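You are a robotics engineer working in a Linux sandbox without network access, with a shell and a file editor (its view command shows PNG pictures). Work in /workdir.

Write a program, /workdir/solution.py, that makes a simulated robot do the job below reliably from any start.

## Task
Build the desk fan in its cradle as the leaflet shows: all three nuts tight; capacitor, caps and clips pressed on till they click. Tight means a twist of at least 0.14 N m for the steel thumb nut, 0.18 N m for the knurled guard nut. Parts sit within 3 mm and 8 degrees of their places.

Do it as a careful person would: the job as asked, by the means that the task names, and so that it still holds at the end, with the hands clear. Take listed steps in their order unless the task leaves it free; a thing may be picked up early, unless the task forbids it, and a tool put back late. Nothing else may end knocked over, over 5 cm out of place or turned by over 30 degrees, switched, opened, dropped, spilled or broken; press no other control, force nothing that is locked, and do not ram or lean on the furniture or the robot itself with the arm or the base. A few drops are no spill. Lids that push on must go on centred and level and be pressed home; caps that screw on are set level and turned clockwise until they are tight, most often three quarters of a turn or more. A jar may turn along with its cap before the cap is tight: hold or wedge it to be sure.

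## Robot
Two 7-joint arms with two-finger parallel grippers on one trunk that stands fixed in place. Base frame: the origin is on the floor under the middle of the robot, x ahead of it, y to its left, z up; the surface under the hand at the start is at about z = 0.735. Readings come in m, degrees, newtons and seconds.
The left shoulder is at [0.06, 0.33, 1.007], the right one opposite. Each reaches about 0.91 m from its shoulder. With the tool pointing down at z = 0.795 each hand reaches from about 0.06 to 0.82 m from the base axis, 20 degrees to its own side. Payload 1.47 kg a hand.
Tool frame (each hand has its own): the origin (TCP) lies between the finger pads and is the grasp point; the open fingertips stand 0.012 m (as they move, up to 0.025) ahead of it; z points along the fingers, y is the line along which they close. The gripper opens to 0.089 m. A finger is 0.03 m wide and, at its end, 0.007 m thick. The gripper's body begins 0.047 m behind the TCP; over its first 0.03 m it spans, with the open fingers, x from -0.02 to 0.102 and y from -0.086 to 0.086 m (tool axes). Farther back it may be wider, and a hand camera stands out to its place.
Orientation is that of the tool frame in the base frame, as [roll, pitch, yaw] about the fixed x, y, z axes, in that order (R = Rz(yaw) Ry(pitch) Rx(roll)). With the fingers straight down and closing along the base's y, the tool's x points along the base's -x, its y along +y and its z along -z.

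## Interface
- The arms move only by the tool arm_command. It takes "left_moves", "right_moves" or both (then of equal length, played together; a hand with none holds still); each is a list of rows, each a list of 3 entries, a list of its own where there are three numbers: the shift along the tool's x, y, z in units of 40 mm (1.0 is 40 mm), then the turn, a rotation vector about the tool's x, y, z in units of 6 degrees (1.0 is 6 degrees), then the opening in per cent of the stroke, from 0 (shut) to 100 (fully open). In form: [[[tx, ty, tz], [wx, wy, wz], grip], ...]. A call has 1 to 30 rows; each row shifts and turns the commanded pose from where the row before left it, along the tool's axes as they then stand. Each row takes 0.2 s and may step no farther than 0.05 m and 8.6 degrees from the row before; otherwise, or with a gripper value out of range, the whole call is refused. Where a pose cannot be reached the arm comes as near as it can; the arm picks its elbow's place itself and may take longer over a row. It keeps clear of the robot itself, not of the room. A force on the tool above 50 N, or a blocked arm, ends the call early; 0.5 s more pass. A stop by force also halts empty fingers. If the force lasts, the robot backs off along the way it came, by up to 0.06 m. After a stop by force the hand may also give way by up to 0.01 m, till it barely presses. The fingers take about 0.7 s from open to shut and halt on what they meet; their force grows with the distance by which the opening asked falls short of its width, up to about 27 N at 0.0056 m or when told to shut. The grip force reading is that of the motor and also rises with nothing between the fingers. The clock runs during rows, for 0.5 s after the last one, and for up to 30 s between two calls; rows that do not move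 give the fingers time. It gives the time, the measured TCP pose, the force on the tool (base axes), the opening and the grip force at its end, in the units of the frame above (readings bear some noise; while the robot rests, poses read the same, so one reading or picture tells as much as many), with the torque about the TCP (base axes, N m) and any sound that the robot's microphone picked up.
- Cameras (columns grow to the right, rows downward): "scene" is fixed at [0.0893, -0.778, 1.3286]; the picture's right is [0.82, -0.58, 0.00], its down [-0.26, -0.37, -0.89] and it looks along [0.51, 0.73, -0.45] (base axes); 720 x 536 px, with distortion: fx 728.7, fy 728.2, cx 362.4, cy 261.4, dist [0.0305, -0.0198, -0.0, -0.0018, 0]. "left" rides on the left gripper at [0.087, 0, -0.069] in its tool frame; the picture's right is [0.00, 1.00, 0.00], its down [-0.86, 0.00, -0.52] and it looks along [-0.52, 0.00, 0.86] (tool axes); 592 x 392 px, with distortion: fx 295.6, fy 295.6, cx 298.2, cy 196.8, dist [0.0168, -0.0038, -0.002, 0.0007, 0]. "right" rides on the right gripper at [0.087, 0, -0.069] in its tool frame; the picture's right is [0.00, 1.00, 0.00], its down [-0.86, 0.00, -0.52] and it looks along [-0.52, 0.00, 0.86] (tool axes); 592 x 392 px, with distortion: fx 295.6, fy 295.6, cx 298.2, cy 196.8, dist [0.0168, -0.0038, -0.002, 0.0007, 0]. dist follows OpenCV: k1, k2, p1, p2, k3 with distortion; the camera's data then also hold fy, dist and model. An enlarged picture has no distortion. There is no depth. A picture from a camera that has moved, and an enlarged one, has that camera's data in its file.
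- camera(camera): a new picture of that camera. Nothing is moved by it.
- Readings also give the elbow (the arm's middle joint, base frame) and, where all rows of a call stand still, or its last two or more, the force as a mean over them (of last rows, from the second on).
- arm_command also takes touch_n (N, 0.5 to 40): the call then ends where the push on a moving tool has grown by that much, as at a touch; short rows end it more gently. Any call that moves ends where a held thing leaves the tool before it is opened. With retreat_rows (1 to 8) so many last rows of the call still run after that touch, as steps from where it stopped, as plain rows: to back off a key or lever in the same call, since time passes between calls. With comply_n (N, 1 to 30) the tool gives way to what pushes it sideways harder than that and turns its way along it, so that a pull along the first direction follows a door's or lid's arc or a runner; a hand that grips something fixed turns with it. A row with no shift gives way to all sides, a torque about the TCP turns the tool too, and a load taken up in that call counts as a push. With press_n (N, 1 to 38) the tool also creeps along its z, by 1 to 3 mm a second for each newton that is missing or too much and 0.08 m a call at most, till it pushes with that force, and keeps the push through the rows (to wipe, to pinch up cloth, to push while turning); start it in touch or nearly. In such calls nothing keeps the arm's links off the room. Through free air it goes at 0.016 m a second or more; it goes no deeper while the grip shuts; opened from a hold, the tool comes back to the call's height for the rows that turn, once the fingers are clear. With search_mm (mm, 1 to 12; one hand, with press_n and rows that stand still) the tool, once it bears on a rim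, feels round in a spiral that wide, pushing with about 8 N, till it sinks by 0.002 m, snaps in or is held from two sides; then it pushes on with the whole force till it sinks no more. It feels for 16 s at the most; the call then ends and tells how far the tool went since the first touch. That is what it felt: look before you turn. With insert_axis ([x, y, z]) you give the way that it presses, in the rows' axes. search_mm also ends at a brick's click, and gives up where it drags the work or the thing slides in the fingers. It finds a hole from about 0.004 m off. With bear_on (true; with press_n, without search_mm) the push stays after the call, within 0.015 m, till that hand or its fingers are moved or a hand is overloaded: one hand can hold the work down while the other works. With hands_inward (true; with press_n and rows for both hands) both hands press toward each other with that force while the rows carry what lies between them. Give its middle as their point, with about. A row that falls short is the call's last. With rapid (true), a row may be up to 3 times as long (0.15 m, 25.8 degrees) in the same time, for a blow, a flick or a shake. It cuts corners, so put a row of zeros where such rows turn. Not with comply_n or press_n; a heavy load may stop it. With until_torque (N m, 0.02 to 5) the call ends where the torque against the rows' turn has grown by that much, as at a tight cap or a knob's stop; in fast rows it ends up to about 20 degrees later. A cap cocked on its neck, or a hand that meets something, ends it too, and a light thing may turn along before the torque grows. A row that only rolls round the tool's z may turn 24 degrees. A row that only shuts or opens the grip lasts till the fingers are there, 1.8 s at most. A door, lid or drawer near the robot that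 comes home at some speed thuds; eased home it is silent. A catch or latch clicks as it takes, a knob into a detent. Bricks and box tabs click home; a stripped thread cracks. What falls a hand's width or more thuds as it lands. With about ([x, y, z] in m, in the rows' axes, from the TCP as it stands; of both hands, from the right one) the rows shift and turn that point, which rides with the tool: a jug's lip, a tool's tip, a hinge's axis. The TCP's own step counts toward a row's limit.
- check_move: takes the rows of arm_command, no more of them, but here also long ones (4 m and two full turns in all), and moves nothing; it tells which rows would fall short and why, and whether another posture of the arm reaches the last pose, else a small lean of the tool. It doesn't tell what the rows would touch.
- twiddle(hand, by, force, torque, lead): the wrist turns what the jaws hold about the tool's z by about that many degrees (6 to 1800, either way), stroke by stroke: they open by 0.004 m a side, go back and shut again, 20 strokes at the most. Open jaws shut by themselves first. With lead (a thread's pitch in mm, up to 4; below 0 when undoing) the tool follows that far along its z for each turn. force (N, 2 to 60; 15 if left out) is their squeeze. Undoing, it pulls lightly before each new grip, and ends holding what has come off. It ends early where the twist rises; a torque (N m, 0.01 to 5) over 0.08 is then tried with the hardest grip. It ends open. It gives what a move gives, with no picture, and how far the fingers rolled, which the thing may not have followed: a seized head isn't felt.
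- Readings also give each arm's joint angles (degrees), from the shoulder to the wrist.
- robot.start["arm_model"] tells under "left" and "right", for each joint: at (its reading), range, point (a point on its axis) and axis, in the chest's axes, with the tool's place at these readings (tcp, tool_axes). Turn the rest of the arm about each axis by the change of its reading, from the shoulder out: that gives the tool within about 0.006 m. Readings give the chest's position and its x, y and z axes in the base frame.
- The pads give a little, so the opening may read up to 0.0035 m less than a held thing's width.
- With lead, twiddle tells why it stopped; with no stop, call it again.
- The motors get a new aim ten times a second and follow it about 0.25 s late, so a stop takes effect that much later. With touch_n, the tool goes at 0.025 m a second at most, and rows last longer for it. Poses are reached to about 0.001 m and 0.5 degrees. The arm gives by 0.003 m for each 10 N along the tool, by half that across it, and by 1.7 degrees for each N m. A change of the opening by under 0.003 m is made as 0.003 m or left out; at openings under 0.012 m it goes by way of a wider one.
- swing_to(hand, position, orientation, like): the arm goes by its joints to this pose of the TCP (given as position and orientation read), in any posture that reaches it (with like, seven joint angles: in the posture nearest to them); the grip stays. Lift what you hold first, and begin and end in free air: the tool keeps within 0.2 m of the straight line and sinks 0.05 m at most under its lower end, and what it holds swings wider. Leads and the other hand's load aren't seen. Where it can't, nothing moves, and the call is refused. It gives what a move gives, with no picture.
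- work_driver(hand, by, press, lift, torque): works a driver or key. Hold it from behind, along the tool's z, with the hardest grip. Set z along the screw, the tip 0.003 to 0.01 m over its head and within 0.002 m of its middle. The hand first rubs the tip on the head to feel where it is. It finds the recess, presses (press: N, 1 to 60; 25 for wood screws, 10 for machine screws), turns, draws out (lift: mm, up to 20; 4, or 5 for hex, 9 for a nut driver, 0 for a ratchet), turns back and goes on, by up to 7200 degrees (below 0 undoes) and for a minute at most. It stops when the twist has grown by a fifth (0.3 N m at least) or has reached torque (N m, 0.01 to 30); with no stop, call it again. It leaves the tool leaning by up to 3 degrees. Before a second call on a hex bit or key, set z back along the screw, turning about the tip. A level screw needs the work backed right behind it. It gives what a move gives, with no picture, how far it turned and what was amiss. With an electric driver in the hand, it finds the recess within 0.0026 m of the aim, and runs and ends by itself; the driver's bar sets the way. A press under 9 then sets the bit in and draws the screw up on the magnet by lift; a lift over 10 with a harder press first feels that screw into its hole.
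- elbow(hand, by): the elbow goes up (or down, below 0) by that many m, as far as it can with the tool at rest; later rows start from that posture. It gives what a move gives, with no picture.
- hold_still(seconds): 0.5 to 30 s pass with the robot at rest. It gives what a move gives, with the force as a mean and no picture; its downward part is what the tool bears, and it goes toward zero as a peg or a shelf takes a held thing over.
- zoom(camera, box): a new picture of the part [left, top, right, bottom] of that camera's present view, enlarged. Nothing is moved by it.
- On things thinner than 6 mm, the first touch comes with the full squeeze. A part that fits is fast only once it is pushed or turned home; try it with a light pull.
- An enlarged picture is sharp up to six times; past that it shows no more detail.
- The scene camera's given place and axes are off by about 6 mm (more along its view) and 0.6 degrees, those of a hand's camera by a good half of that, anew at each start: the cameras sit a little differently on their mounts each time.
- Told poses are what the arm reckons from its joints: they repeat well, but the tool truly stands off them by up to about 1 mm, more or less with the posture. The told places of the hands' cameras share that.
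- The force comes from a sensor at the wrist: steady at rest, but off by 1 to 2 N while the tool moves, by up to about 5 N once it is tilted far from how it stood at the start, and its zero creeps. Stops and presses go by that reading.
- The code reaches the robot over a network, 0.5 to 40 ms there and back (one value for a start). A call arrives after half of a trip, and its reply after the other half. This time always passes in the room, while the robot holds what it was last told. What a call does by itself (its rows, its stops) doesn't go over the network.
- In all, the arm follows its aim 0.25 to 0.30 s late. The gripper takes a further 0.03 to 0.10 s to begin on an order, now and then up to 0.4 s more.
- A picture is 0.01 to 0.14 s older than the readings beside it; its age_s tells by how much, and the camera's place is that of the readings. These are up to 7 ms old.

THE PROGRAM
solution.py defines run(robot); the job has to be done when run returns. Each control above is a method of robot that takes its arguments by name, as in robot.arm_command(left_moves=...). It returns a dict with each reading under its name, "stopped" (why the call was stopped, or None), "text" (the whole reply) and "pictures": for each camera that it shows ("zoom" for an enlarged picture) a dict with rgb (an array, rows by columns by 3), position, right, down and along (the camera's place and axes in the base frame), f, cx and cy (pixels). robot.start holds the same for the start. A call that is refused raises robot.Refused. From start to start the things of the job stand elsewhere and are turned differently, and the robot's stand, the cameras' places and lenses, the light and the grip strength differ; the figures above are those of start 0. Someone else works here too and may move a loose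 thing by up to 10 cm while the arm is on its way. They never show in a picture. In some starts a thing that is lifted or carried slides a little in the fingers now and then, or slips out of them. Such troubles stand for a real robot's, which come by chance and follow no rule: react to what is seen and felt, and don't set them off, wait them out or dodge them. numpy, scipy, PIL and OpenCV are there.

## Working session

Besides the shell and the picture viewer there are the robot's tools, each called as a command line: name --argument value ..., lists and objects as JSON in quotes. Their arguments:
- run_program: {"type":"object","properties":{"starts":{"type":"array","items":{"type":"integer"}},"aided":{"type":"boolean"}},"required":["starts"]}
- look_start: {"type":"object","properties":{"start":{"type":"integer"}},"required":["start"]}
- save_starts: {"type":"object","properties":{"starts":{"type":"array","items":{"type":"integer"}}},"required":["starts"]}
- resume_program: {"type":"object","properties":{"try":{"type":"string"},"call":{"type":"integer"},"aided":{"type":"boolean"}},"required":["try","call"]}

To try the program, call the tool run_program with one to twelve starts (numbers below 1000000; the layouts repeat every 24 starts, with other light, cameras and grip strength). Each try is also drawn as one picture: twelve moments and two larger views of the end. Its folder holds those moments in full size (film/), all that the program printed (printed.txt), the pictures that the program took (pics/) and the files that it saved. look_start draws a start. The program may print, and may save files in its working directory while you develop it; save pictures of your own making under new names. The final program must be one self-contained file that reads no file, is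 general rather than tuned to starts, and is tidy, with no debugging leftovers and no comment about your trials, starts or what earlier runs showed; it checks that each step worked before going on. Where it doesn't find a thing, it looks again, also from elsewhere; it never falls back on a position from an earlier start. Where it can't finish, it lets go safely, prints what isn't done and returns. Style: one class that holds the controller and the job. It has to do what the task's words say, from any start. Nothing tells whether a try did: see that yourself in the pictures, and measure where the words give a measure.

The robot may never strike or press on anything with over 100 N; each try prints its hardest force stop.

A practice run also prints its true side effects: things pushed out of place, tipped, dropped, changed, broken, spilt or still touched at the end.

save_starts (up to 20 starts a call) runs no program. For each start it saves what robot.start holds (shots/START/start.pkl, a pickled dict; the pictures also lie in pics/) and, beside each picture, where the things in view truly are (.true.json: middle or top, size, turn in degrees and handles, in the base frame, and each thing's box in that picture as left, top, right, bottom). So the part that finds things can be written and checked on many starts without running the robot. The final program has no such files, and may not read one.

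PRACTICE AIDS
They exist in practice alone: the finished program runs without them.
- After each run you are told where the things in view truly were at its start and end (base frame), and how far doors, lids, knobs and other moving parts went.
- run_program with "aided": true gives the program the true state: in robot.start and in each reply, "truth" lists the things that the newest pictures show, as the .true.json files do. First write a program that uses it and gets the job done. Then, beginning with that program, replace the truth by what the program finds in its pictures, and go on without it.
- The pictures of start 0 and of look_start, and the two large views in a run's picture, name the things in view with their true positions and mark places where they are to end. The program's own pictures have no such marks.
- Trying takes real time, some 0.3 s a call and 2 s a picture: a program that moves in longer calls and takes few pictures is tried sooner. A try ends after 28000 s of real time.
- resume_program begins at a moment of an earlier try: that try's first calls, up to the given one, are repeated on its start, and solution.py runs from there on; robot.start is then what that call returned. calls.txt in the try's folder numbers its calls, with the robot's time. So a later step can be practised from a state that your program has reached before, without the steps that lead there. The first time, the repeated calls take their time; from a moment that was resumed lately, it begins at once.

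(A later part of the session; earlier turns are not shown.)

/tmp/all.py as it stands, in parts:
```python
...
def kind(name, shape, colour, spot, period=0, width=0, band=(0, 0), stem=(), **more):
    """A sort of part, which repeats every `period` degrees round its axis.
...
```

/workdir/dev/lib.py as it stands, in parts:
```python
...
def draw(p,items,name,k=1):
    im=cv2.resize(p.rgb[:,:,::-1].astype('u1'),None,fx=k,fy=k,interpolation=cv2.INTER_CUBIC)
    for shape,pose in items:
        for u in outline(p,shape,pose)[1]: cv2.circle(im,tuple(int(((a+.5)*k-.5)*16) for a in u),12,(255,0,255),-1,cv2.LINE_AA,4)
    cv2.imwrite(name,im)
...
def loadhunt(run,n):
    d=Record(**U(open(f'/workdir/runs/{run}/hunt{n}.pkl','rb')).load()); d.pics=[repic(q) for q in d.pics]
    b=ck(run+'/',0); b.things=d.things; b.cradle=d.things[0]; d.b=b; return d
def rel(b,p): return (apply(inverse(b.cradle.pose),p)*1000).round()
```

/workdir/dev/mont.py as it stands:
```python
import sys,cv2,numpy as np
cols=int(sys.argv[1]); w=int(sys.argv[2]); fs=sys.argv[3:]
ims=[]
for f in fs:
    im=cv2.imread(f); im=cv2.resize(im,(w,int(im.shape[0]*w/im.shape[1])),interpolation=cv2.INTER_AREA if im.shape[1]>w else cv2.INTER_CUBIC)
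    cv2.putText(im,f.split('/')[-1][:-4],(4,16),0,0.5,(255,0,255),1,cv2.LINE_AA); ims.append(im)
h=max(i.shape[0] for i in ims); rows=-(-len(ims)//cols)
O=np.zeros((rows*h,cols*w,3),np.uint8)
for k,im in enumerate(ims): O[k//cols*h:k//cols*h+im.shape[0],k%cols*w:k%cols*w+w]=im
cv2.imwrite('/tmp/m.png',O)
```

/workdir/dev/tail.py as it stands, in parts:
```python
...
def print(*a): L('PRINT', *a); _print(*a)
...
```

View /tmp/m.png

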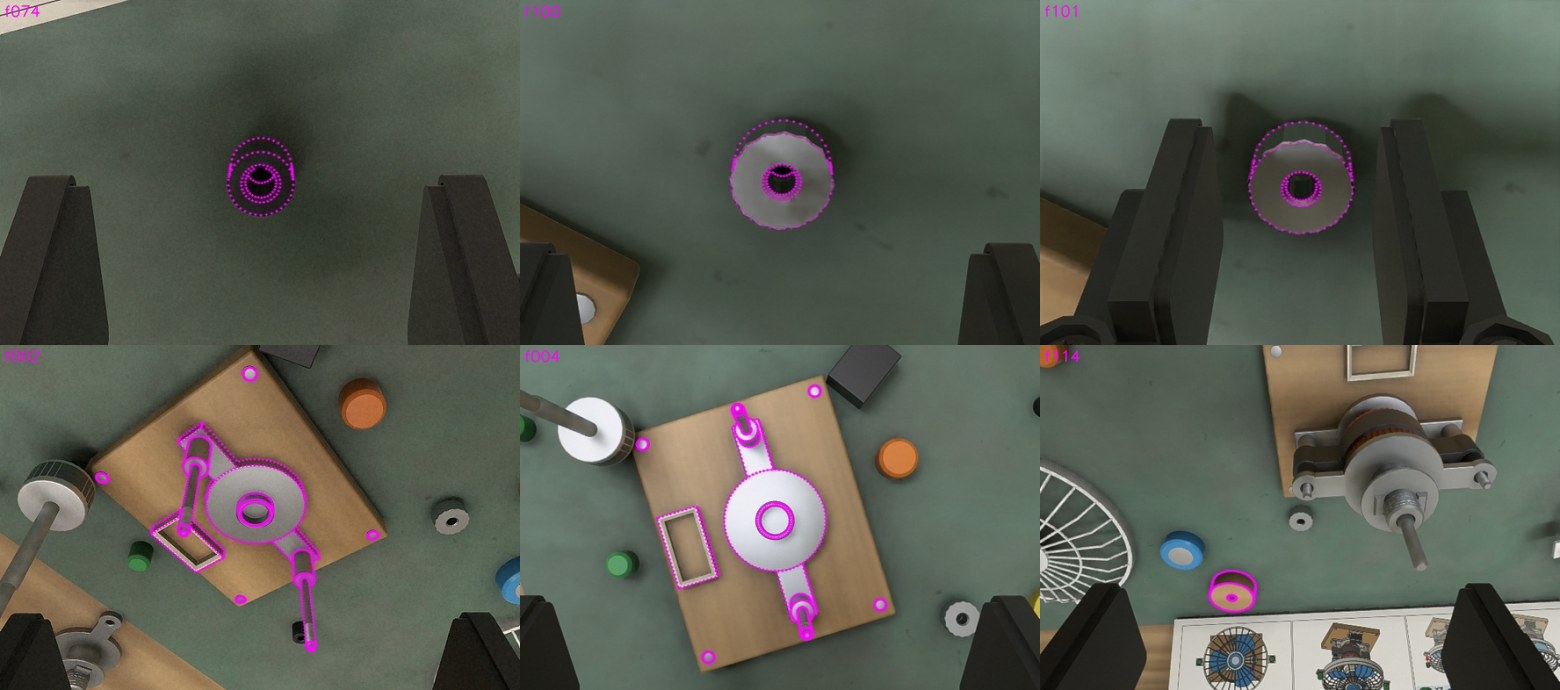

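```bash
cd /workdir; export OMP_NUM_THREADS=1; N=30 dev/ls 027_start46 "STEP 13 " "hunt7" | grep -v missing | cut -c1-175; cat > /tmp/a.py <<'E'
exec(open('/workdir/dev/lib.py').read())
d=loadhunt('027_start46',3)
for i,p in enumerate(d.pics): draw(p,[(d.kind.shape,d.out[0].pose)],f'/tmp/h{i}.png')
print([rel(d.b,p) for p in d.places])
d=loadhunt('027_start54',4)
for i,p in enumerate(d.pics): draw(p,[(d.kind.shape,d.out[0].pose)],f'/tmp/g{i}.png')
E
python3 /tmp/a.py; python3 dev/mont.py 5 380 /tmp/h[0-4].png /tmp/g[0-4].png
```

```text
STEP 13 propeller clock 1032.70 real 1778
 take propeller [524.3 316.9 743.6] (left, 2.4, 0, 0, 12.8, open, 38, az, -15, -15)
 fit137 take propeller sup 0.52 col 1.00 d [-0.2 0.7 0.7] [0. 0. 0.1] at [275.2 64.6 1.2] slant 0.00
 fit138 take propeller sup 0.46 col 1.00 d [0.2 0.1 0.3] [0. 0. 0.1] at [275.4 64.4 1.5] slant 0.00
 fit139 weigh_up propeller sup 0.45 col 0.79 d [-0.1 0.1 -0.3] [-0. -0.3 0.1] at [274.5 64.3 22.2] slant 0.02
 #518 l 22 t 1046.80 [582.9 76. 932.4] F [0.2, 0.6, -0.2] T 0.02 az -15 j3 -16 w 0.00 22.80 row 19: the held thing left the tool 
PRINT Setback: the propeller has slipped out of the fingers.
 hunt3 propeller 5 9s 0.18 [-0. -1. 131.] s2; 0.05 [66. 53. 9.] s0
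 hunt4 propeller 16 3s 0.21 [1. -2. 128.] s10; 0.09 [-395. 139. 9.] s0; 0.05 [73. -30. 9.] s0
 hunt5 propeller 5 8s 0.16 [-0. -0. 139.] s3; 0.13 [5. -22. 25.] s0
 hunt6 propeller 16 3s 0.17 [-1. -0. 123.] s3; 0.08 [-415. 154. 9.] s0; 0.05 [82. -5. 9.] s0
 RETRIEVE propeller None TRUE {}
PRINT Setback: the propeller was not found.
 hunt7 propeller 16 3s 0.20 [1. -1. 128.] s9; 0.09 [-395. 138. 9.] s0; 0.08 [97. 56. 151.] s45
[array([ 88.,  68., 125.]), array([ 96., -28., 141.])]
```

View /tmp/m.png

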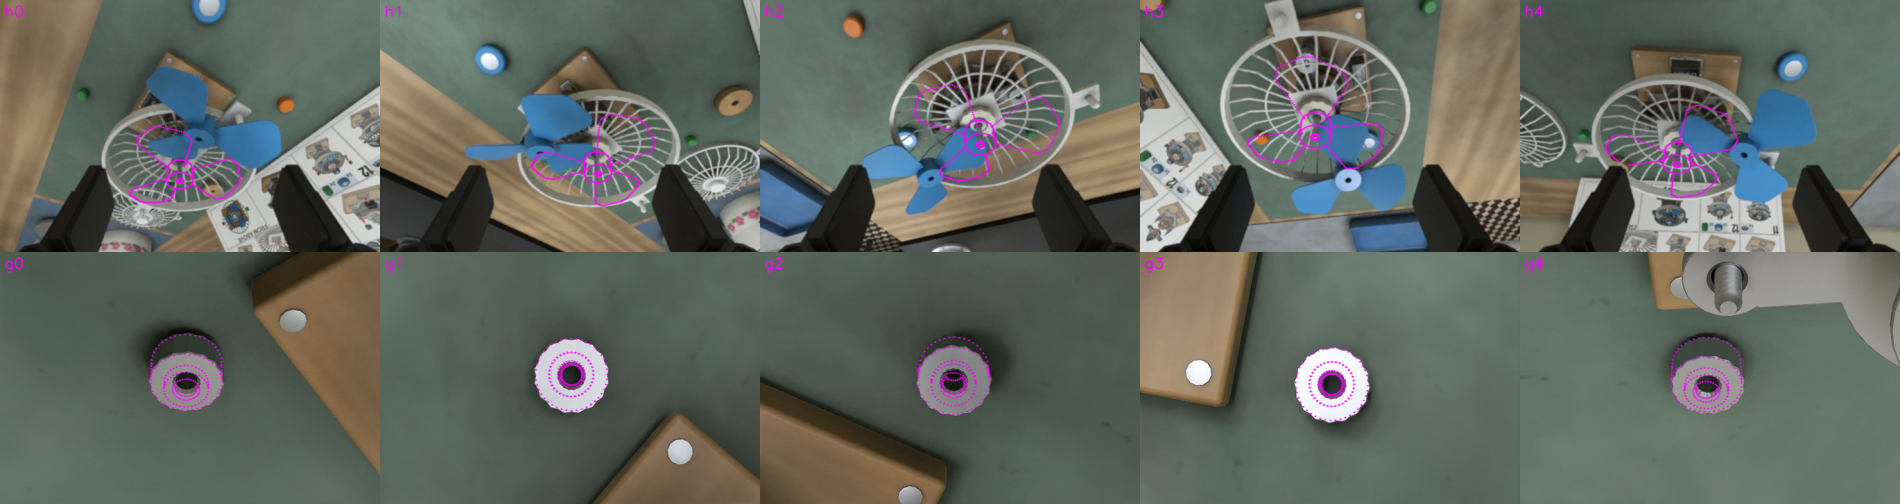

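```bash
cd /workdir; N=24 dev/ls 027_start43 "STEP 3 " "STEP 4" | cut -c1-165; dev/ev 027_start44 | grep -i capac; dev/ls 027_start44 "STEP 10 " "STEP 11" | grep fit| cut -c1-165; for s in 026_start38 026_start39 026_start41 026_start42 027_start43 027_start45 027_start28; do dev/ev $s | grep -i "relay capac" | tr '\n' ' '; grep -m1 -A1 "STEP 10" runs/$s/log.txt | tail -1 | cut -c1-120; done
```

```text
STEP 3 rotor clock 501.30 real 918
 take rotor [601.4 -277.6 793.6] (right, 0.5, 0, 0, 66.0, open, 18, az, 0, 30)
 fit81 take rotor sup 0.46 col 0.76 d [-1.4 -0.1 0.2] [0. -0. -0.] at [-220.7 -11.5 0. ] slant 0.00
 fit82 take rotor sup 0.51 col 0.88 d [0.2 -0. -0.1] [0. 0. 0.] at [-220.7 -11.7 -0. ] slant 0.00
 fit83 weigh_up rotor sup 0.29 col 0.82 d [0. 0.1 0.1] [-0.1 -0.7 -0. ] at [-222. -12. 21.1] slant 0.77
 fit84 weigh_up rotor sup 0.30 col 0.94 d [0. 0.5 -0.1] [-0.7 0.4 -0. ] at [-1.5 -2.5 82.7] slant 0.85
 fit85 sight cradle sup 0.49 col 0.25 d [0.1 -0.2 0. ] [0. 0. 0.2] at [-0.2 -0.1 0. ] slant 0.00
 #239 r 14 {touch_n: 6} t 521.70 [590.1 -57.3 867.2] F [0.3, 0.3, 0.5] T 0.00 az 30 j3 10 w 7.60 28.10 row 11: TOUCH 
 #240 r 2 {press_n: 8, search_mm: 3} t 538.90 [590. -60.2 865.4] F [0.3, 1.2, 5.7] T 0.01 az 30 j3 10 w 7.60 28.00 
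 fit86 weigh_up rotor sup 0.32 col 0.94 d [0. -0.8 0. ] [1.2 -0.3 0.1] at [2.2 0.9 82.6] slant 1.11
 fit87 sight cradle sup 0.50 col 0.25 d [0.1 -0.3 -0.1] [0. 0. 0.2] at [-0.3 -0.1 -0.1] slant 0.00
 #250 r 14 {touch_n: 6} t 551.40 [589.1 -57.8 875.7] F [-0.3, 0.4, -1.3] T 0.00 az 30 j3 0 w 7.60 28.10 row 9: TOUCH 
 #251 r 2 {press_n: 8, search_mm: 3} t 569.10 [590.7 -59.2 863.6] F [-0.3, 2.0, 5.2] T 0.01 az 30 j3 1 w 7.60 27.60 
 fit88 weigh_up rotor sup 0.32 col 0.94 d [-0.2 -0. -0.1] [0.2 -1.2 0. ] at [-0.2 0.8 82.8] slant 0.89
 fit89 sight cradle sup 0.51 col 0.25 d [0.1 0.1 -0. ] [0. 0. 0.2] at [0.1 -0.1 -0. ] slant 0.00
 #261 r 14 {touch_n: 6} t 582.40 [586. -58.8 863.7] F [0.7, 1.1, 0.2] T 0.01 az 30 j3 2 w 7.60 27.40 row 13: TOUCH 
 #262 r 2 {press_n: 8, search_mm: 3} t 599.60 [586. -61.1 862.1] F [0.1, 2.8, 6.4] T 0.02 az 29 j3 2 w 7.60 28.20 
PRINT Setback: the rotor would not go home.
 fit90 weigh_up rotor sup 0.35 col 1.00 d [0.8 -0. 0.7] [-0.1 1.8 0. ] at [-62.5 216. 13.6] slant 1.66
 #270 r 4 {touch_n: 3} t 613.20 [367.7 -121. 841.6] F [-0.3, 0.7, -0.1] T 0.01 az 30 j3 2 w 7.60 27.70 row 4: TOUCH 
 fit91 set_down rotor sup 0.45 col 1.00 d [1.9 0.1 0.1] [-0. -0. -0.] at [-63.8 217.3 0.1] slant 0.18
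 take rotor [372. -119.9 793.9] (right, 0.5, 0, 0, 66.0, open, 18, az, 30, 30)
 fit92 take rotor sup 0.45 col 1.00 d [0.2 0. 0. ] [-0. -0. 0.] at [-63.8 217.1 0.1] slant 0.18
 fit93 take rotor sup 0.48 col 1.00 d [-0.2 -0.2 0. ] [-0. -0. 0.] at [-64. 217.3 0.1] slant 0.18
 relay capacitor (([410., 100]), 0)
 take capacitor [421.3 133.7 743.2] (left, 7.5, -48, -4, 1.5
! capacitor is not between the fingers.
 hunt1 capacitor 5 39s 0.66 [52 180 9] s90; 0.20 [-8 47 33] s90; 0.14 [-47 14 33] s90
 hunt2 capacitor 5 18s 0.48 [52 180 9] s90
 RETRIEVE capacitor (([52., 180., 9]), 90, 0.48) TRUE {}
 relay capacitor (([410., 100]), 0)
 take capacitor [409.9 194.3 744.3] (left, 6.5, 36, 4, 1.5
STEP 10 capacitor clock 912.60 real 1542
 take capacitor [407.9 99.7 748.3] (left, 3.2, 12, 0, 10.0
 fit160 take capacitor sup 0.58 col 0.92 d [1.1 0.6 -0.2] [0. 0. 0.2] at [-42.1 180.9 -0. ] slant 0.00
 fit161 take capacitor sup 0.59 col 1.00 d [-0.6 0.2 -0. ] [0. -0. 0.2] at [-42. 181.5 -0.1] slant 0.00
 fit162 weigh_up capacitor sup 0.58 col 1.00 d [0. 0.4 0.2] [-0. 0.3 0. ] at [-41.6 181.4 19.1] slant 0.24
 fit163 weigh_up capacitor sup 0.60 col 1.00 d [-0.1 0.1 -0.1] [-0. 0.6 0. ] at [0.3 50.2 37.5] slant 0.47
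 fit164 sight cradle sup 0.41 col 0.00 d [0.3 1.2 -0.2] [-0. -0. 0.] at [1.2 -0.4 -0.2] slant 0.00
 fit165 fit_part capacitor sup 0.56 col 1.00 d [0.2 0.5 -1.3] [-1.4 2.2 -0.5] at [0.5 49.8 14.7] slant 2.59
 relay capacitor (([390., 160]), 0)  take capacitor [387.6 158.7 747.1] ('left', 3.1, 12, 0, 10.0, 'open', 44, 'az', -2, 180)
 relay capacitor (([430., 13]), 90)  relay capacitor (([430., 0]), 0)  take capacitor [429.5  -1.1 747.9] ('right', 3.2, 12, 0, 10.0, 'open', 44, 'az', -1, 180)
 relay capacitor (([530., 200]), 0)  take capacitor [530.4 199.9 746.7] ('left', 3.3, 12, 0, 10.0, 'open', 44, 'az', -90, -180)
 relay capacitor (([370., 60]), 0)  take capacitor [369.8  60.2 747.2] ('left', 3.1, 12, 0, 10.0, 'open', 44, 'az', 1, 180)
 relay capacitor (([410., 73]), 90)  relay capacitor (([410., 60]), 0)  take capacitor [410.8  58.9 746.7] ('right', 3.2, 12, 0, 10.0, 'open', 44, 'az', -1, 180)
 relay capacitor (([490., -80]), 0)  take capacitor [491.7 -80.3 747.2] ('right', 2.8, 12, 0, 10.0, 'open', 44, 'az', -1, 180)
 relay capacitor (([450., 200]), 0)  take capacitor [450.9 200.5 747.3] ('left', 3.1, 12, 0, 10.0, 'open', 44, 'az', 0, 180)
```

```bash
cd /workdir; ls; ls dev; ls runs/00[1-5]*/ | head -60; ls *.png 2>/dev/null
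```

```text
__pycache__
dev
leaflet.png
pics
runs
shots
solution.py
src
start0
base.py
cfg.json
cradle1.pkl
ed.py
ev
ex
fit_cradle.py
fit_cradle2.py
fit_parts.py
lg
lib.py
lint.py
ls
mc.py
mk
mont.py
off.py
pl.py
probe.py
sv.py
t_arm.py
t_survey.py
tail.py
things10.pkl
things11.pkl
things16.pkl
things23.pkl
things4.pkl
things5.pkl
things7.pkl
things8.pkl
x.py
runs/003_start3/:
calls.txt
film
film.png
pics
printed.txt
solution.py
z00.png
z01.png
z02.png
z03.png
z04.png
z05.png
z06.png
z07.png
z08.png
z09.png
z10.png
z11.png
z12.png
z13.png
z14.png
z15.png
z16.png
z17.png
z18.png
z19.png
z20.png

runs/004_start0/:
calls.txt
film
film.png
pics
printed.txt
solution.py

runs/005_start0/:
bell0.pkl
bell0.png
bell1.pkl
bell1.png
calls.txt
cap0.pkl
cap0.png
cap1.pkl
cap1.png
cradle0.pkl
cradle0.png
cradle1.pkl
cradle1.png
fguard0.pkl
fguard0.png
fguard1.pkl
fguard1.png
film
film.png
fing0.pkl
fing0.png
fing100.pkl
leaflet.png
```

View /workdir/leaflet.png

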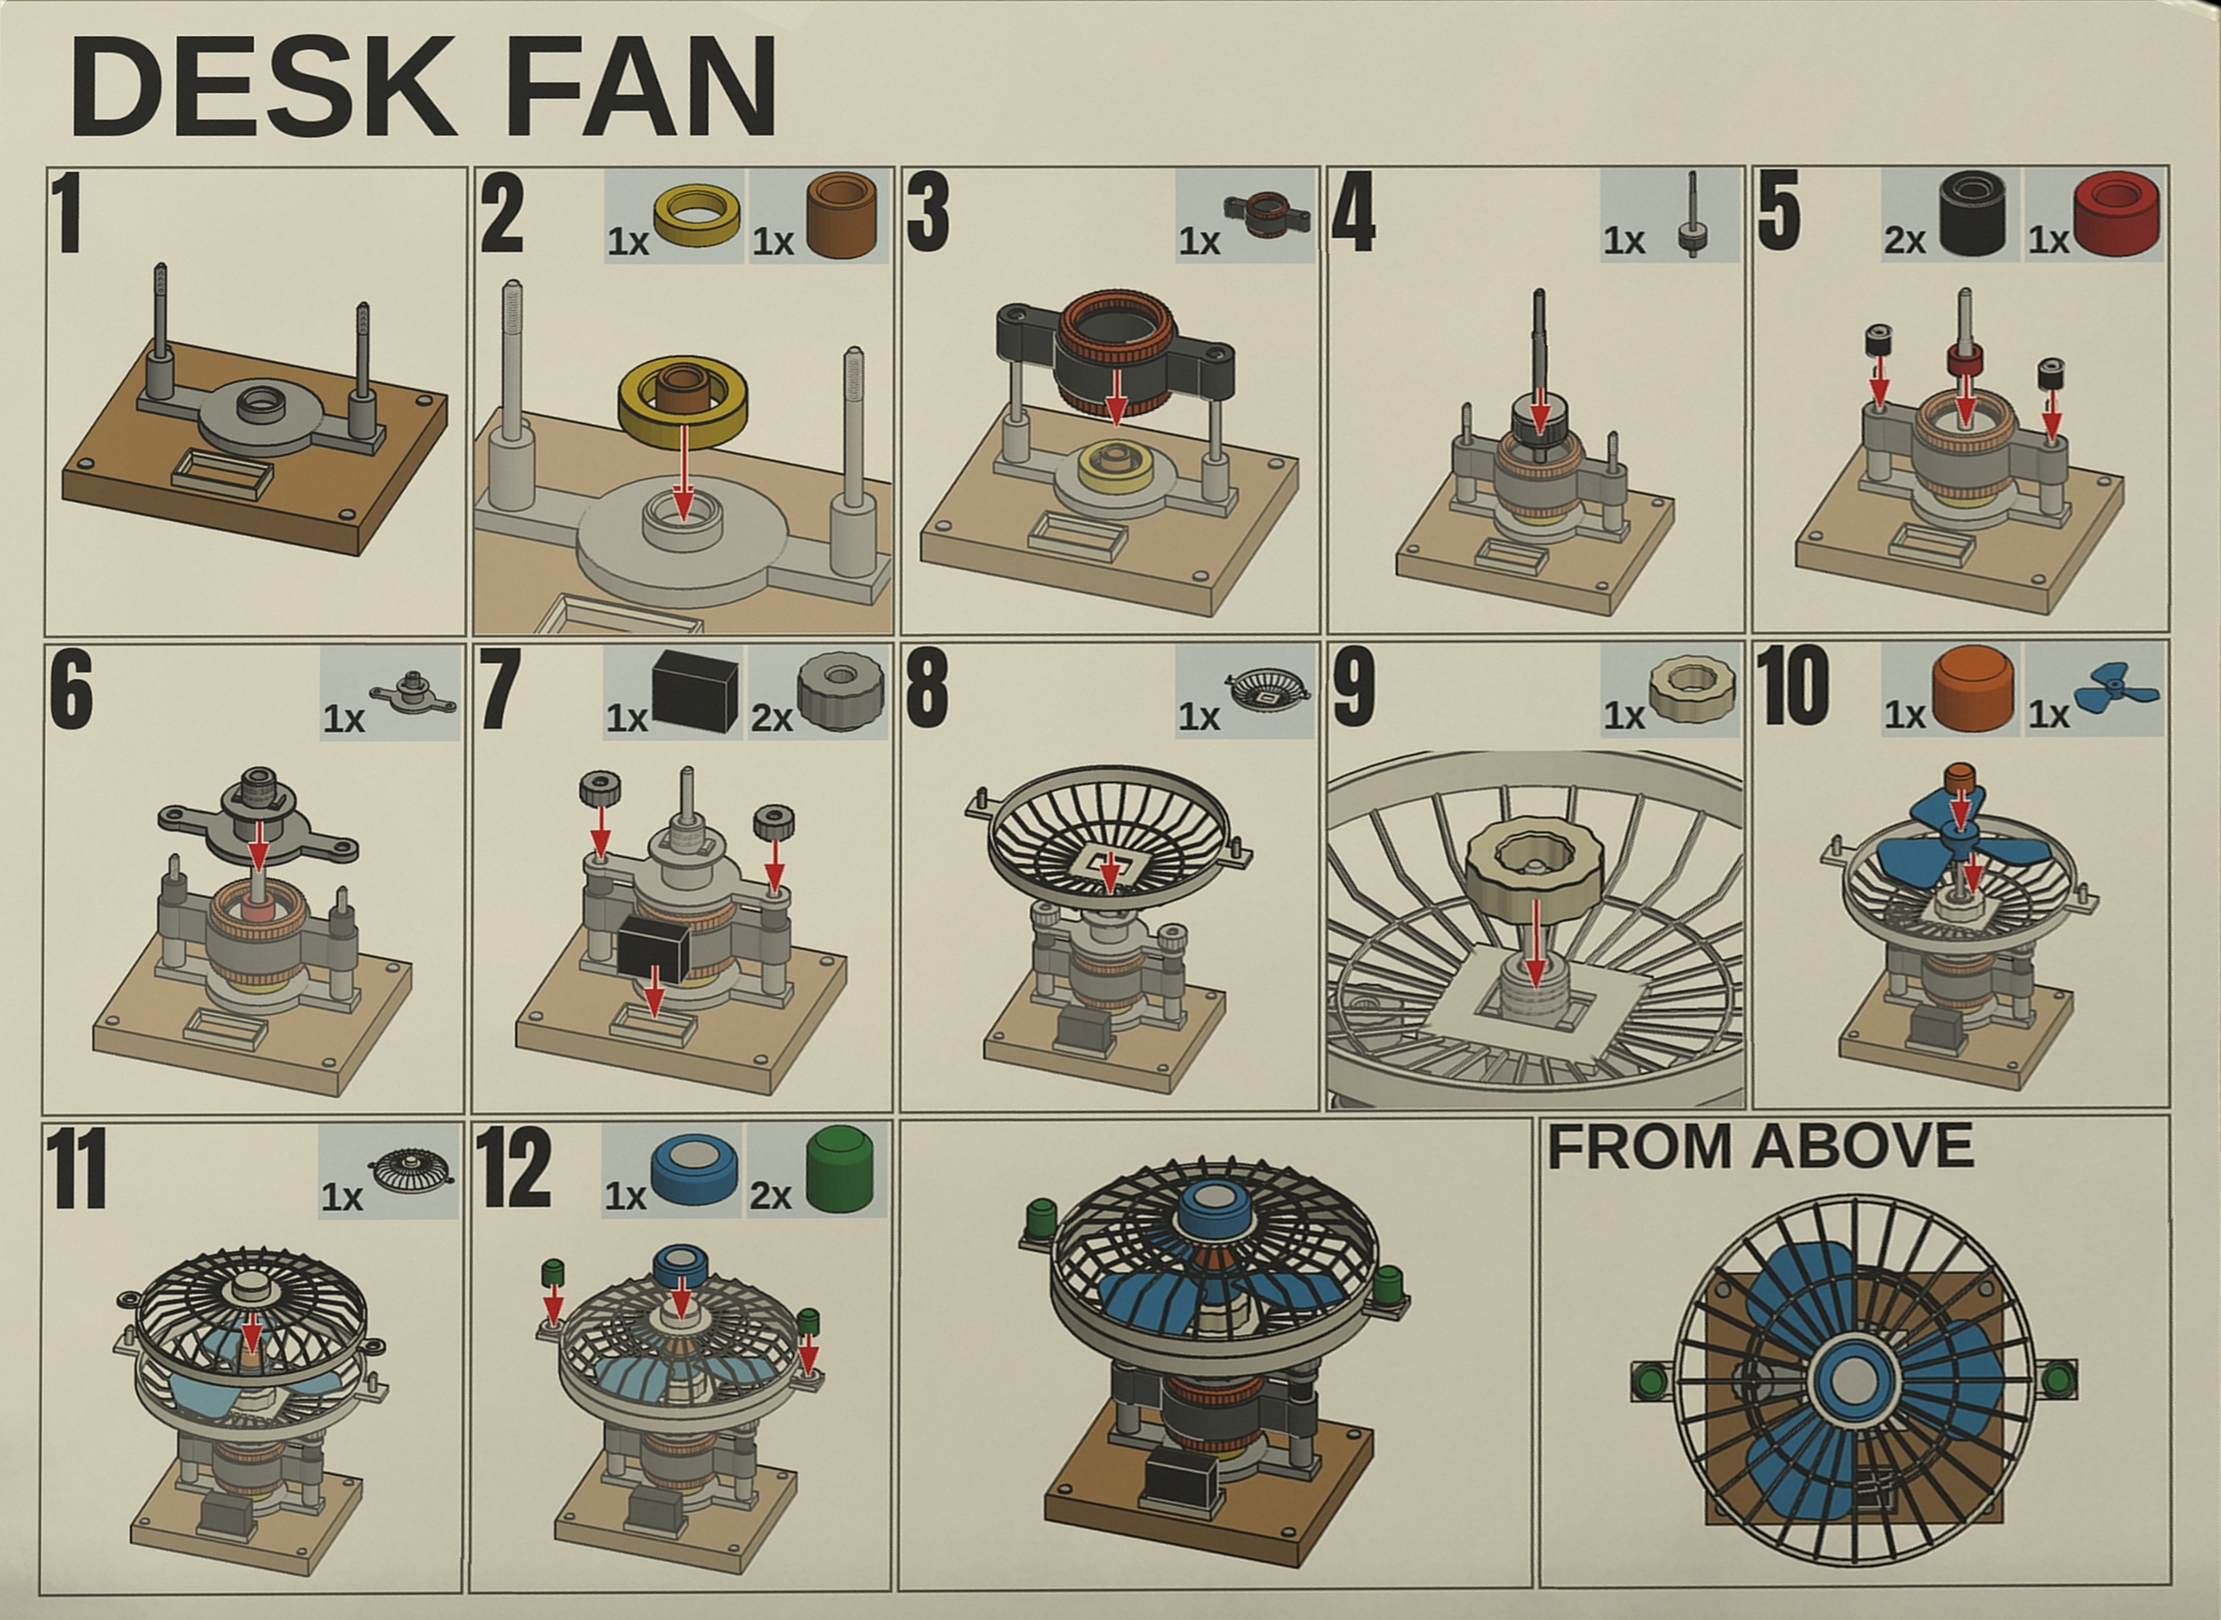

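```bash
cd /workdir; cat > dev/st.py <<'E'
import re,glob,sys,collections,numpy as np
W=collections.defaultdict(list); F=collections.defaultdict(list); S=collections.Counter(); N=collections.Counter(); R=collections.defaultdict(list); D=collections.defaultdict(list)
for r in sorted(sum([glob.glob(f'/workdir/runs/{p}_*') for p in sys.argv[1:]],[])):
    kind=None; last=None; w0=None
    for l in open(r+'/log.txt'):
        m=re.match(r'STEP \d+ (.*) clock',l)
        if m: kind=m[1]; N[kind]+=1
        if l.startswith(' take '): last=None; w0=None; held=re.match(r' take ([a-z ]+) \[',l)[1]
        m=re.match(r'  fit\d+ (weigh_up|fit_part) ([a-z ]+) sup ([\d.]+)',l)
        if m:
            s=float(m[3]); (W if m[1]=='weigh_up' else F)[m[2]].append((s,r[-10:]))
            if m[1]=='weigh_up':
                if last: R[m[2]].append(s/last)
                last=s
        if 'search_mm' in l: S[kind]+=1
q=lambda v:' '.join(f'{x:.2f}' for x in sorted(v)[:5])+f' |{np.median(v):.2f}'
for k in N: print(f'{k[:10]:10} n{N[k]:3} search{S[k]:3}  W',q([s for s,_ in W[k]]),' ratio',q(R[k]),' F',q([s for s,_ in F[k]]))
E
python3 dev/st.py 021 022 025 026 027
```

```text
bronze bus n 24 search 20  W 0.47 0.50 0.52 0.52 0.52 |0.57  ratio 0.92 0.92 0.93 0.93 0.95 |1.00  F 0.51 0.53 0.56 0.58 0.58 |0.66
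oil wick r n 24 search 16  W 0.40 0.41 0.42 0.42 0.43 |0.48  ratio 0.93 1.00 1.02 1.02 1.02 |1.06  F 0.53 0.55 0.57 0.58 0.58 |0.62
stator     n 23 search  3  W 0.08 0.17 0.25 0.26 0.37 |0.51  ratio 0.35 0.47 0.48 0.89 0.94 |1.00  F 0.38 0.44 0.46 0.46 0.47 |0.52
rotor      n 23 search  6  W 0.24 0.26 0.28 0.29 0.29 |0.46  ratio 0.82 0.94 0.94 0.95 0.95 |1.00  F 0.32 0.40 0.45 0.51 0.53 |0.56
thrust col n 18 search  0  W 0.27 0.45 0.45 0.45 0.45 |0.49  ratio 0.89 0.91 0.92 0.94 0.96 |0.98  F 0.56 0.59 0.62 0.63 0.64 |0.67
spacer sle n 36 search 27  W 0.39 0.49 0.50 0.50 0.52 |0.57  ratio 0.64 0.85 0.85 0.85 0.87 |0.97  F 0.38 0.42 0.44 0.45 0.46 |0.50
end bell   n 18 search  1  W 0.28 0.33 0.44 0.44 0.44 |0.50  ratio 0.54 0.67 0.87 0.91 0.91 |0.96  F 0.32 0.40 0.42 0.42 0.43 |0.47
thumb nut  n 35 search 22  W 0.35 0.43 0.44 0.47 0.48 |0.55  ratio 0.72 0.73 0.74 0.76 0.79 |0.93  F 0.43 0.43 0.44 0.44 0.45 |0.48
capacitor  n 16 search  6  W 0.36 0.38 0.40 0.41 0.42 |0.57  ratio 0.64 0.75 0.77 0.79 0.82 |0.97  F 0.56 0.57 0.59 0.60 0.60 |0.62
rear guard n 16 search  0  W 0.17 0.18 0.28 0.49 0.50 |0.58  ratio 0.30 0.47 0.92 0.93 0.95 |0.98  F 0.40 0.53 0.54 0.56 0.57 |0.59
guard nut  n 16 search  6  W 0.38 0.38 0.39 0.39 0.41 |0.45  ratio 0.81 0.84 0.88 0.88 0.89 |0.94  F 0.33 0.35 0.36 0.37 0.37 |0.38
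propeller  n 16 search  4  W 0.44 0.45 0.45 0.45 0.46 |0.49  ratio 0.88 0.88 0.92 0.94 0.94 |0.96  F 0.46 0.46 0.47 0.49 0.49 |0.50
spinner ca n 15 search  0  W 0.43 0.44 0.46 0.49 0.49 |0.54  ratio 0.92 0.93 0.96 0.96 0.96 |1.00  F 0.49 0.51 0.51 0.51 0.52 |0.53
front guar n 15 search  2  W 0.43 0.43 0.44 0.44 0.45 |0.48  ratio 0.84 0.88 0.90 0.90 0.92 |0.94  F 0.45 0.46 0.47 0.47 0.47 |0.48
guard clip n 29 search 14  W 0.09 0.10 0.25 0.40 0.41 |0.53  ratio 0.17 0.79 0.87 0.91 0.91 |1.00  F 0.25 0.32 0.33 0.34 0.34 |0.38
badge cap  n 13 search  0  W 0.54 0.54 0.55 0.55 0.56 |0.60  ratio 0.87 0.93 0.94 0.94 0.96 |1.00  F 0.47 0.48 0.49 0.50 0.50 |0.52
```

```bash
cd /workdir; grep -E -A3 "weigh_up (stator|rear guard|thrust collar|end bell|thumb nut|capacitor|spacer sleeve) sup 0.([012]|3[0-6])" runs/02[1256-7]_*/log.txt | grep -v "arm_c . [0-9]*  t\|^--" | sed 's/runs.//; s/.log.txt//; s/  */ /g' | cut -c1-150
```

```text
021_start4: fit65 weigh_up end bell sup 0.33 col 0.56 d [-0.2 0. 0.3] [-0.3 -0.1 1.7] at [ -0.4 -0.2 156.7] slant 0.20
021_start4- fit66 weigh_up end bell sup 0.47 col 0.44 d [-0.2 -0. 0.3] [0.2 0.4 5.1] at [ 0. -0.1 156.6] slant 0.57
021_start4- fit67 sight rotor sup 0.60 col 0.90 d [-0.6 -0.1 -0. ] [ 0.3 -0.2 -0. ] at [-0.1 0.6 21.5] slant 0.36
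021_start4: fit83 weigh_up thumb nut sup 0.35 col 0.06 d [-0.1 -0.3 0.1] [ 0. 0.2 -0. ] at [-47.3 1.1 101.2] slant 0.49
021_start4- fit84 sight cradle sup 0.44 col 0.00 d [ 0.2 -0.3 0.1] [0. 0. 0.2] at [-0.3 -0.2 0.1] slant 0.00
021_start4- #447 arm_c r 4 {'touch_n': 5} t 833.30 [589. -4.4 855.6] F [0.0, -0.2, -0.4] T 0.02 az 60 j3 20 w 19.20 27.90 
022_start12: fit50 weigh_up rear guard sup 0.17 col 0.81 d [-0.3 -0.8 -0.4] [ 0.9 -0.1 -0.7] at [ 255.6 -117.5 21.9] slant 0.22
022_start12- fit51 weigh_up rear guard sup 0.63 col 1.00 d [-1.5 -2.3 -0.2] [-0. 9.8 -5.9] at [ 252.4 -112.5 15.1] slant 4.05
022_start3: fit31 weigh_up stator sup 0.25 col 0.30 d [ 0.7 -0.1 1.4] [-0.7 1.8 1.6] at [ 0.5 -0.4 95.2] slant 1.97
022_start3- fit32 weigh_up stator sup 0.48 col 0.80 d [ 0.1 0. -0.8] [ 0.1 -0.1 -1.7] at [-0.2 0.4 92.4] slant 0.23
022_start3- fit33 sight cradle sup 0.55 col 0.65 d [-0.2 0.1 -0.1] [-0. -0. -0.] at [ 0.1 0.2 -0.1] slant 0.00
025_start26: fit39 weigh_up stator sup 0.26 col 0.63 d [ 0.8 -0.1 1. ] [ 0.6 1.4 -1.5] at [ 0.5 -1.6 94.7] slant 1.77
025_start26- fit40 weigh_up stator sup 0.49 col 1.00 d [ 0.2 -0.2 3.7] [0.3 0.4 1.4] at [ 1.1 -0.9 92. ] slant 0.67
025_start26- fit41 weigh_up stator sup 0.54 col 1.00 d [ 0.1 -0.1 -1.3] [0. 0. 1.4] at [ 1.1 -0.7 91.9] slant 0.22
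025_start26- fit42 weigh_up stator sup 0.54 col 1.00 d [3.9 0. 3.1] [-0.1 9.9 1.4] at [ 1.2 -0.6 91.9] slant 0.16
025_start26: fit124 weigh_up rear guard sup 0.28 col 0.70 d [-1. 0.4 -0.2] [-0.1 -1.8 -1.2] at [ -0.8 0.7 158.7] slant 1.82
025_start26- fit125 weigh_up rear guard sup 0.60 col 1.00 d [-1.9 0.3 -2.2] [ 2.7 0. -1. ] at [ 0.5 1.8 151.6] slant 2.90
025_start26- fit126 weigh_up rear guard sup 0.59 col 1.00 d [ 1.9 0.2 -2. ] [ 2.7 -0. -1.1] at [ 0.4 1.8 151.5] slant 2.86
025_start26- fit127 weigh_up rear guard sup 0.59 col 1.00 d [-5.7 0. 2.6] [ 2.8 0.1 -0.9] at [ 0.7 1.7 151.7] slant 2.97
025_start33: fit60 weigh_up thrust collar sup 0.27 col 0.41 d [-0. 0.1 0. ] [0. 0.3 0. ] at [-86.5 201.5 19.5] slant 0.34
025_start33- fit61 weigh_up thrust collar sup 0.47 col 0.47 d [-0.7 0.3 -1. ] [ 0.1 -9.5 -0.1] at [-90. 204.9 20.2] slant 0.47
025_start33- fit62 weigh_up thrust collar sup 0.50 col 0.29 d [-0.1 -0.1 0.1] [-0. -0.1 -0. ] at [ 0.3 -0.4 156.7] slant 0.39
025_start37: fit12 weigh_up capacitor sup 0.36 col 1.00 d [ 0.2 -0.1 0.4] [-0. 1.2 0.1] at [310.9 220.4 28.5] slant 91.54
025_start37- fit13 weigh_up capacitor sup 0.57 col 1.00 d [-1.9 -0.1 2.1] [-0. 3.5 -0.1] at [311.4 220.4 26.4] slant 93.82
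025_start37- fit14 weigh_up capacitor sup 0.59 col 1.00 d [-2.2 0.3 2.5] [-0.1 12.9 -0.1] at [311.5 220. 25.8] slant 93.24
025_start37- fit15 weigh_up capacitor sup 0.57 col 1.00 d [-1.9 -0.1 2. ] [ 0. -6. -0.1] at [311.4 220.4 26.6] slant 94.30
026_start39: fit65 weigh_up stator sup 0.17 col 0.33 d [ 0.4 -0.5 0.9] [ 0.3 0.3 -1.3] at [-0.3 -1. 94.8] slant 0.38
026_start39- fit66 weigh_up stator sup 0.56 col 1.00 d [0.1 0. 5.9] [ 0.2 9.9 -4.4] at [-0.5 -0.2 89.9] slant 0.46
026_start39- fit67 weigh_up stator sup 0.56 col 1.00 d [0.1 0. 0.9] [-0.2 -0.1 -4.3] at [-0.4 -0.2 89.8] slant 0.43
026_start39- fit68 weigh_up stator sup 0.56 col 1.00 d [ 3.1 -0.2 0.3] [ 0.2 9.8 -4.3] at [-0.4 -0.1 89.8] slant 0.46
027_start31: fit134 weigh_up end bell sup 0.28 col 0.00 d [0.1 0.2 0. ] [-0.9 2. 0.4] at [ 0.6 -1.5 157.2] slant 2.39
027_start31- fit135 sight rotor sup 0.59 col 0.88 d [-0.4 0.3 -0.1] [ 0.2 -0.2 0. ] at [ 0.3 0.4 21.4] slant 0.27
027_start31- #328 arm_c r 4 {'touch_n': 5} t 655.80 [ 641.5 -105.3 934.1] F [0.4, -0.4, -0.5] T 0.00 az 31 j3 19 w 17.30 27.80 
027_start31: fit158 weigh_up rear guard sup 0.18 col 0.41 d [ 0.1 0. -0.2] [-0.8 1.3 -0. ] at [ -0.5 -1.1 158.5] slant 1.41
027_start31- fit159 weigh_up rear guard sup 0.57 col 1.00 d [-0.5 0.5 -4.5] [ 6.9 -10. 0.9] at [ 3.5 0.4 146.5] slant 7.12
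027_start31- fit160 sight cradle sup 0.42 col 0.00 d [ 0.9 0.5 -0.1] [ 0. 0. -0.] at [ 0.5 -0.9 -0.1] slant 0.00
027_start44: fit67 weigh_up stator sup 0.08 col 0.17 d [-0.2 -0.8 -0.2] [-0.2 0.5 0.1] at [-164.3 79.9 27.5] slant 0.58
027_start44-PRINT Setback: the stator has slipped out of the fingers.
```

```bash
cd /workdir/runs/027_start43; python3 ../../dev/mont.py 3 600 f082.jpg f083.jpg f084.jpg f086.jpg f088.jpg f090.jpg; cd ..; for r in 02[1-7]_*; do grep -E "weigh_up rotor" $r/log.txt | awk -v r=$r '{printf "%s ", $5} END {printf " %s ", r}'; sed -n '/STEP 3 /,/STEP 4 /p' $r/log.txt | grep -c search_mm; done 2>/dev/null | cut -c1-150
```

```text
0.43 0.44  021_start1 0
0.43 0.45  021_start4 0
 021_start5 0
0.56 0.62  021_start8 0
0.24 0.30  022_start11 0
 022_start12 0
 022_start3 0
0.29 0.28 0.32 0.40  022_start5 0
0.28 0.27 0.20 0.28  023_start27 0
0.32 0.44 0.45 0.45 0.45  023_start34 0
0.27 0.38 0.43 0.45 0.59 0.56 0.49 0.46 0.47 0.56  023_start35 0
0.34 0.30 0.36 0.36  023_start36 1
 024_start1 0
0.45 0.46 0.46 0.47 0.46 0.46 0.45 0.47 0.48 0.46 0.46 0.48  025_start26 0
 025_start30 0
0.46 0.46 0.45 0.46 0.46 0.46 0.45 0.46 0.45 0.45 0.45  025_start33 0
0.39 0.37  025_start37 0
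0.43 0.45 0.45 0.45  026_start38 0
0.47 0.47 0.47 0.47 0.45 0.54 0.55 0.45 0.55 0.54 0.55  026_start39 0
0.47 0.47 0.47 0.46 0.46 0.47 0.47 0.46 0.46 0.45 0.46 0.46  026_start41 0
0.44 0.45 0.46 0.46 0.45 0.46  026_start42 0
0.40 0.40  027_start28 0
0.30 0.32 0.43 0.41  027_start29 1
0.43 0.48 0.49 0.46 0.46 0.48 0.49 0.48 0.47 0.47 0.45 0.45 0.47 0.45 0.47 0.47  027_start31 0
0.29 0.30 0.32 0.32 0.35 0.43 0.43  027_start43 3
0.46 0.46 0.46 0.46 0.46 0.46 0.45 0.49 0.49 0.46 0.48 0.49 0.49  027_start44 0
0.42 0.44 0.45  027_start45 0
0.26 0.34 0.38 0.45 0.47 0.46 0.47 0.46 0.46  027_start46 2
0.46 0.46 0.46 0.46 0.45 0.46 0.46 0.46 0.46 0.45 0.48 0.47 0.46 0.47 0.47 0.48  027_start54 0
```

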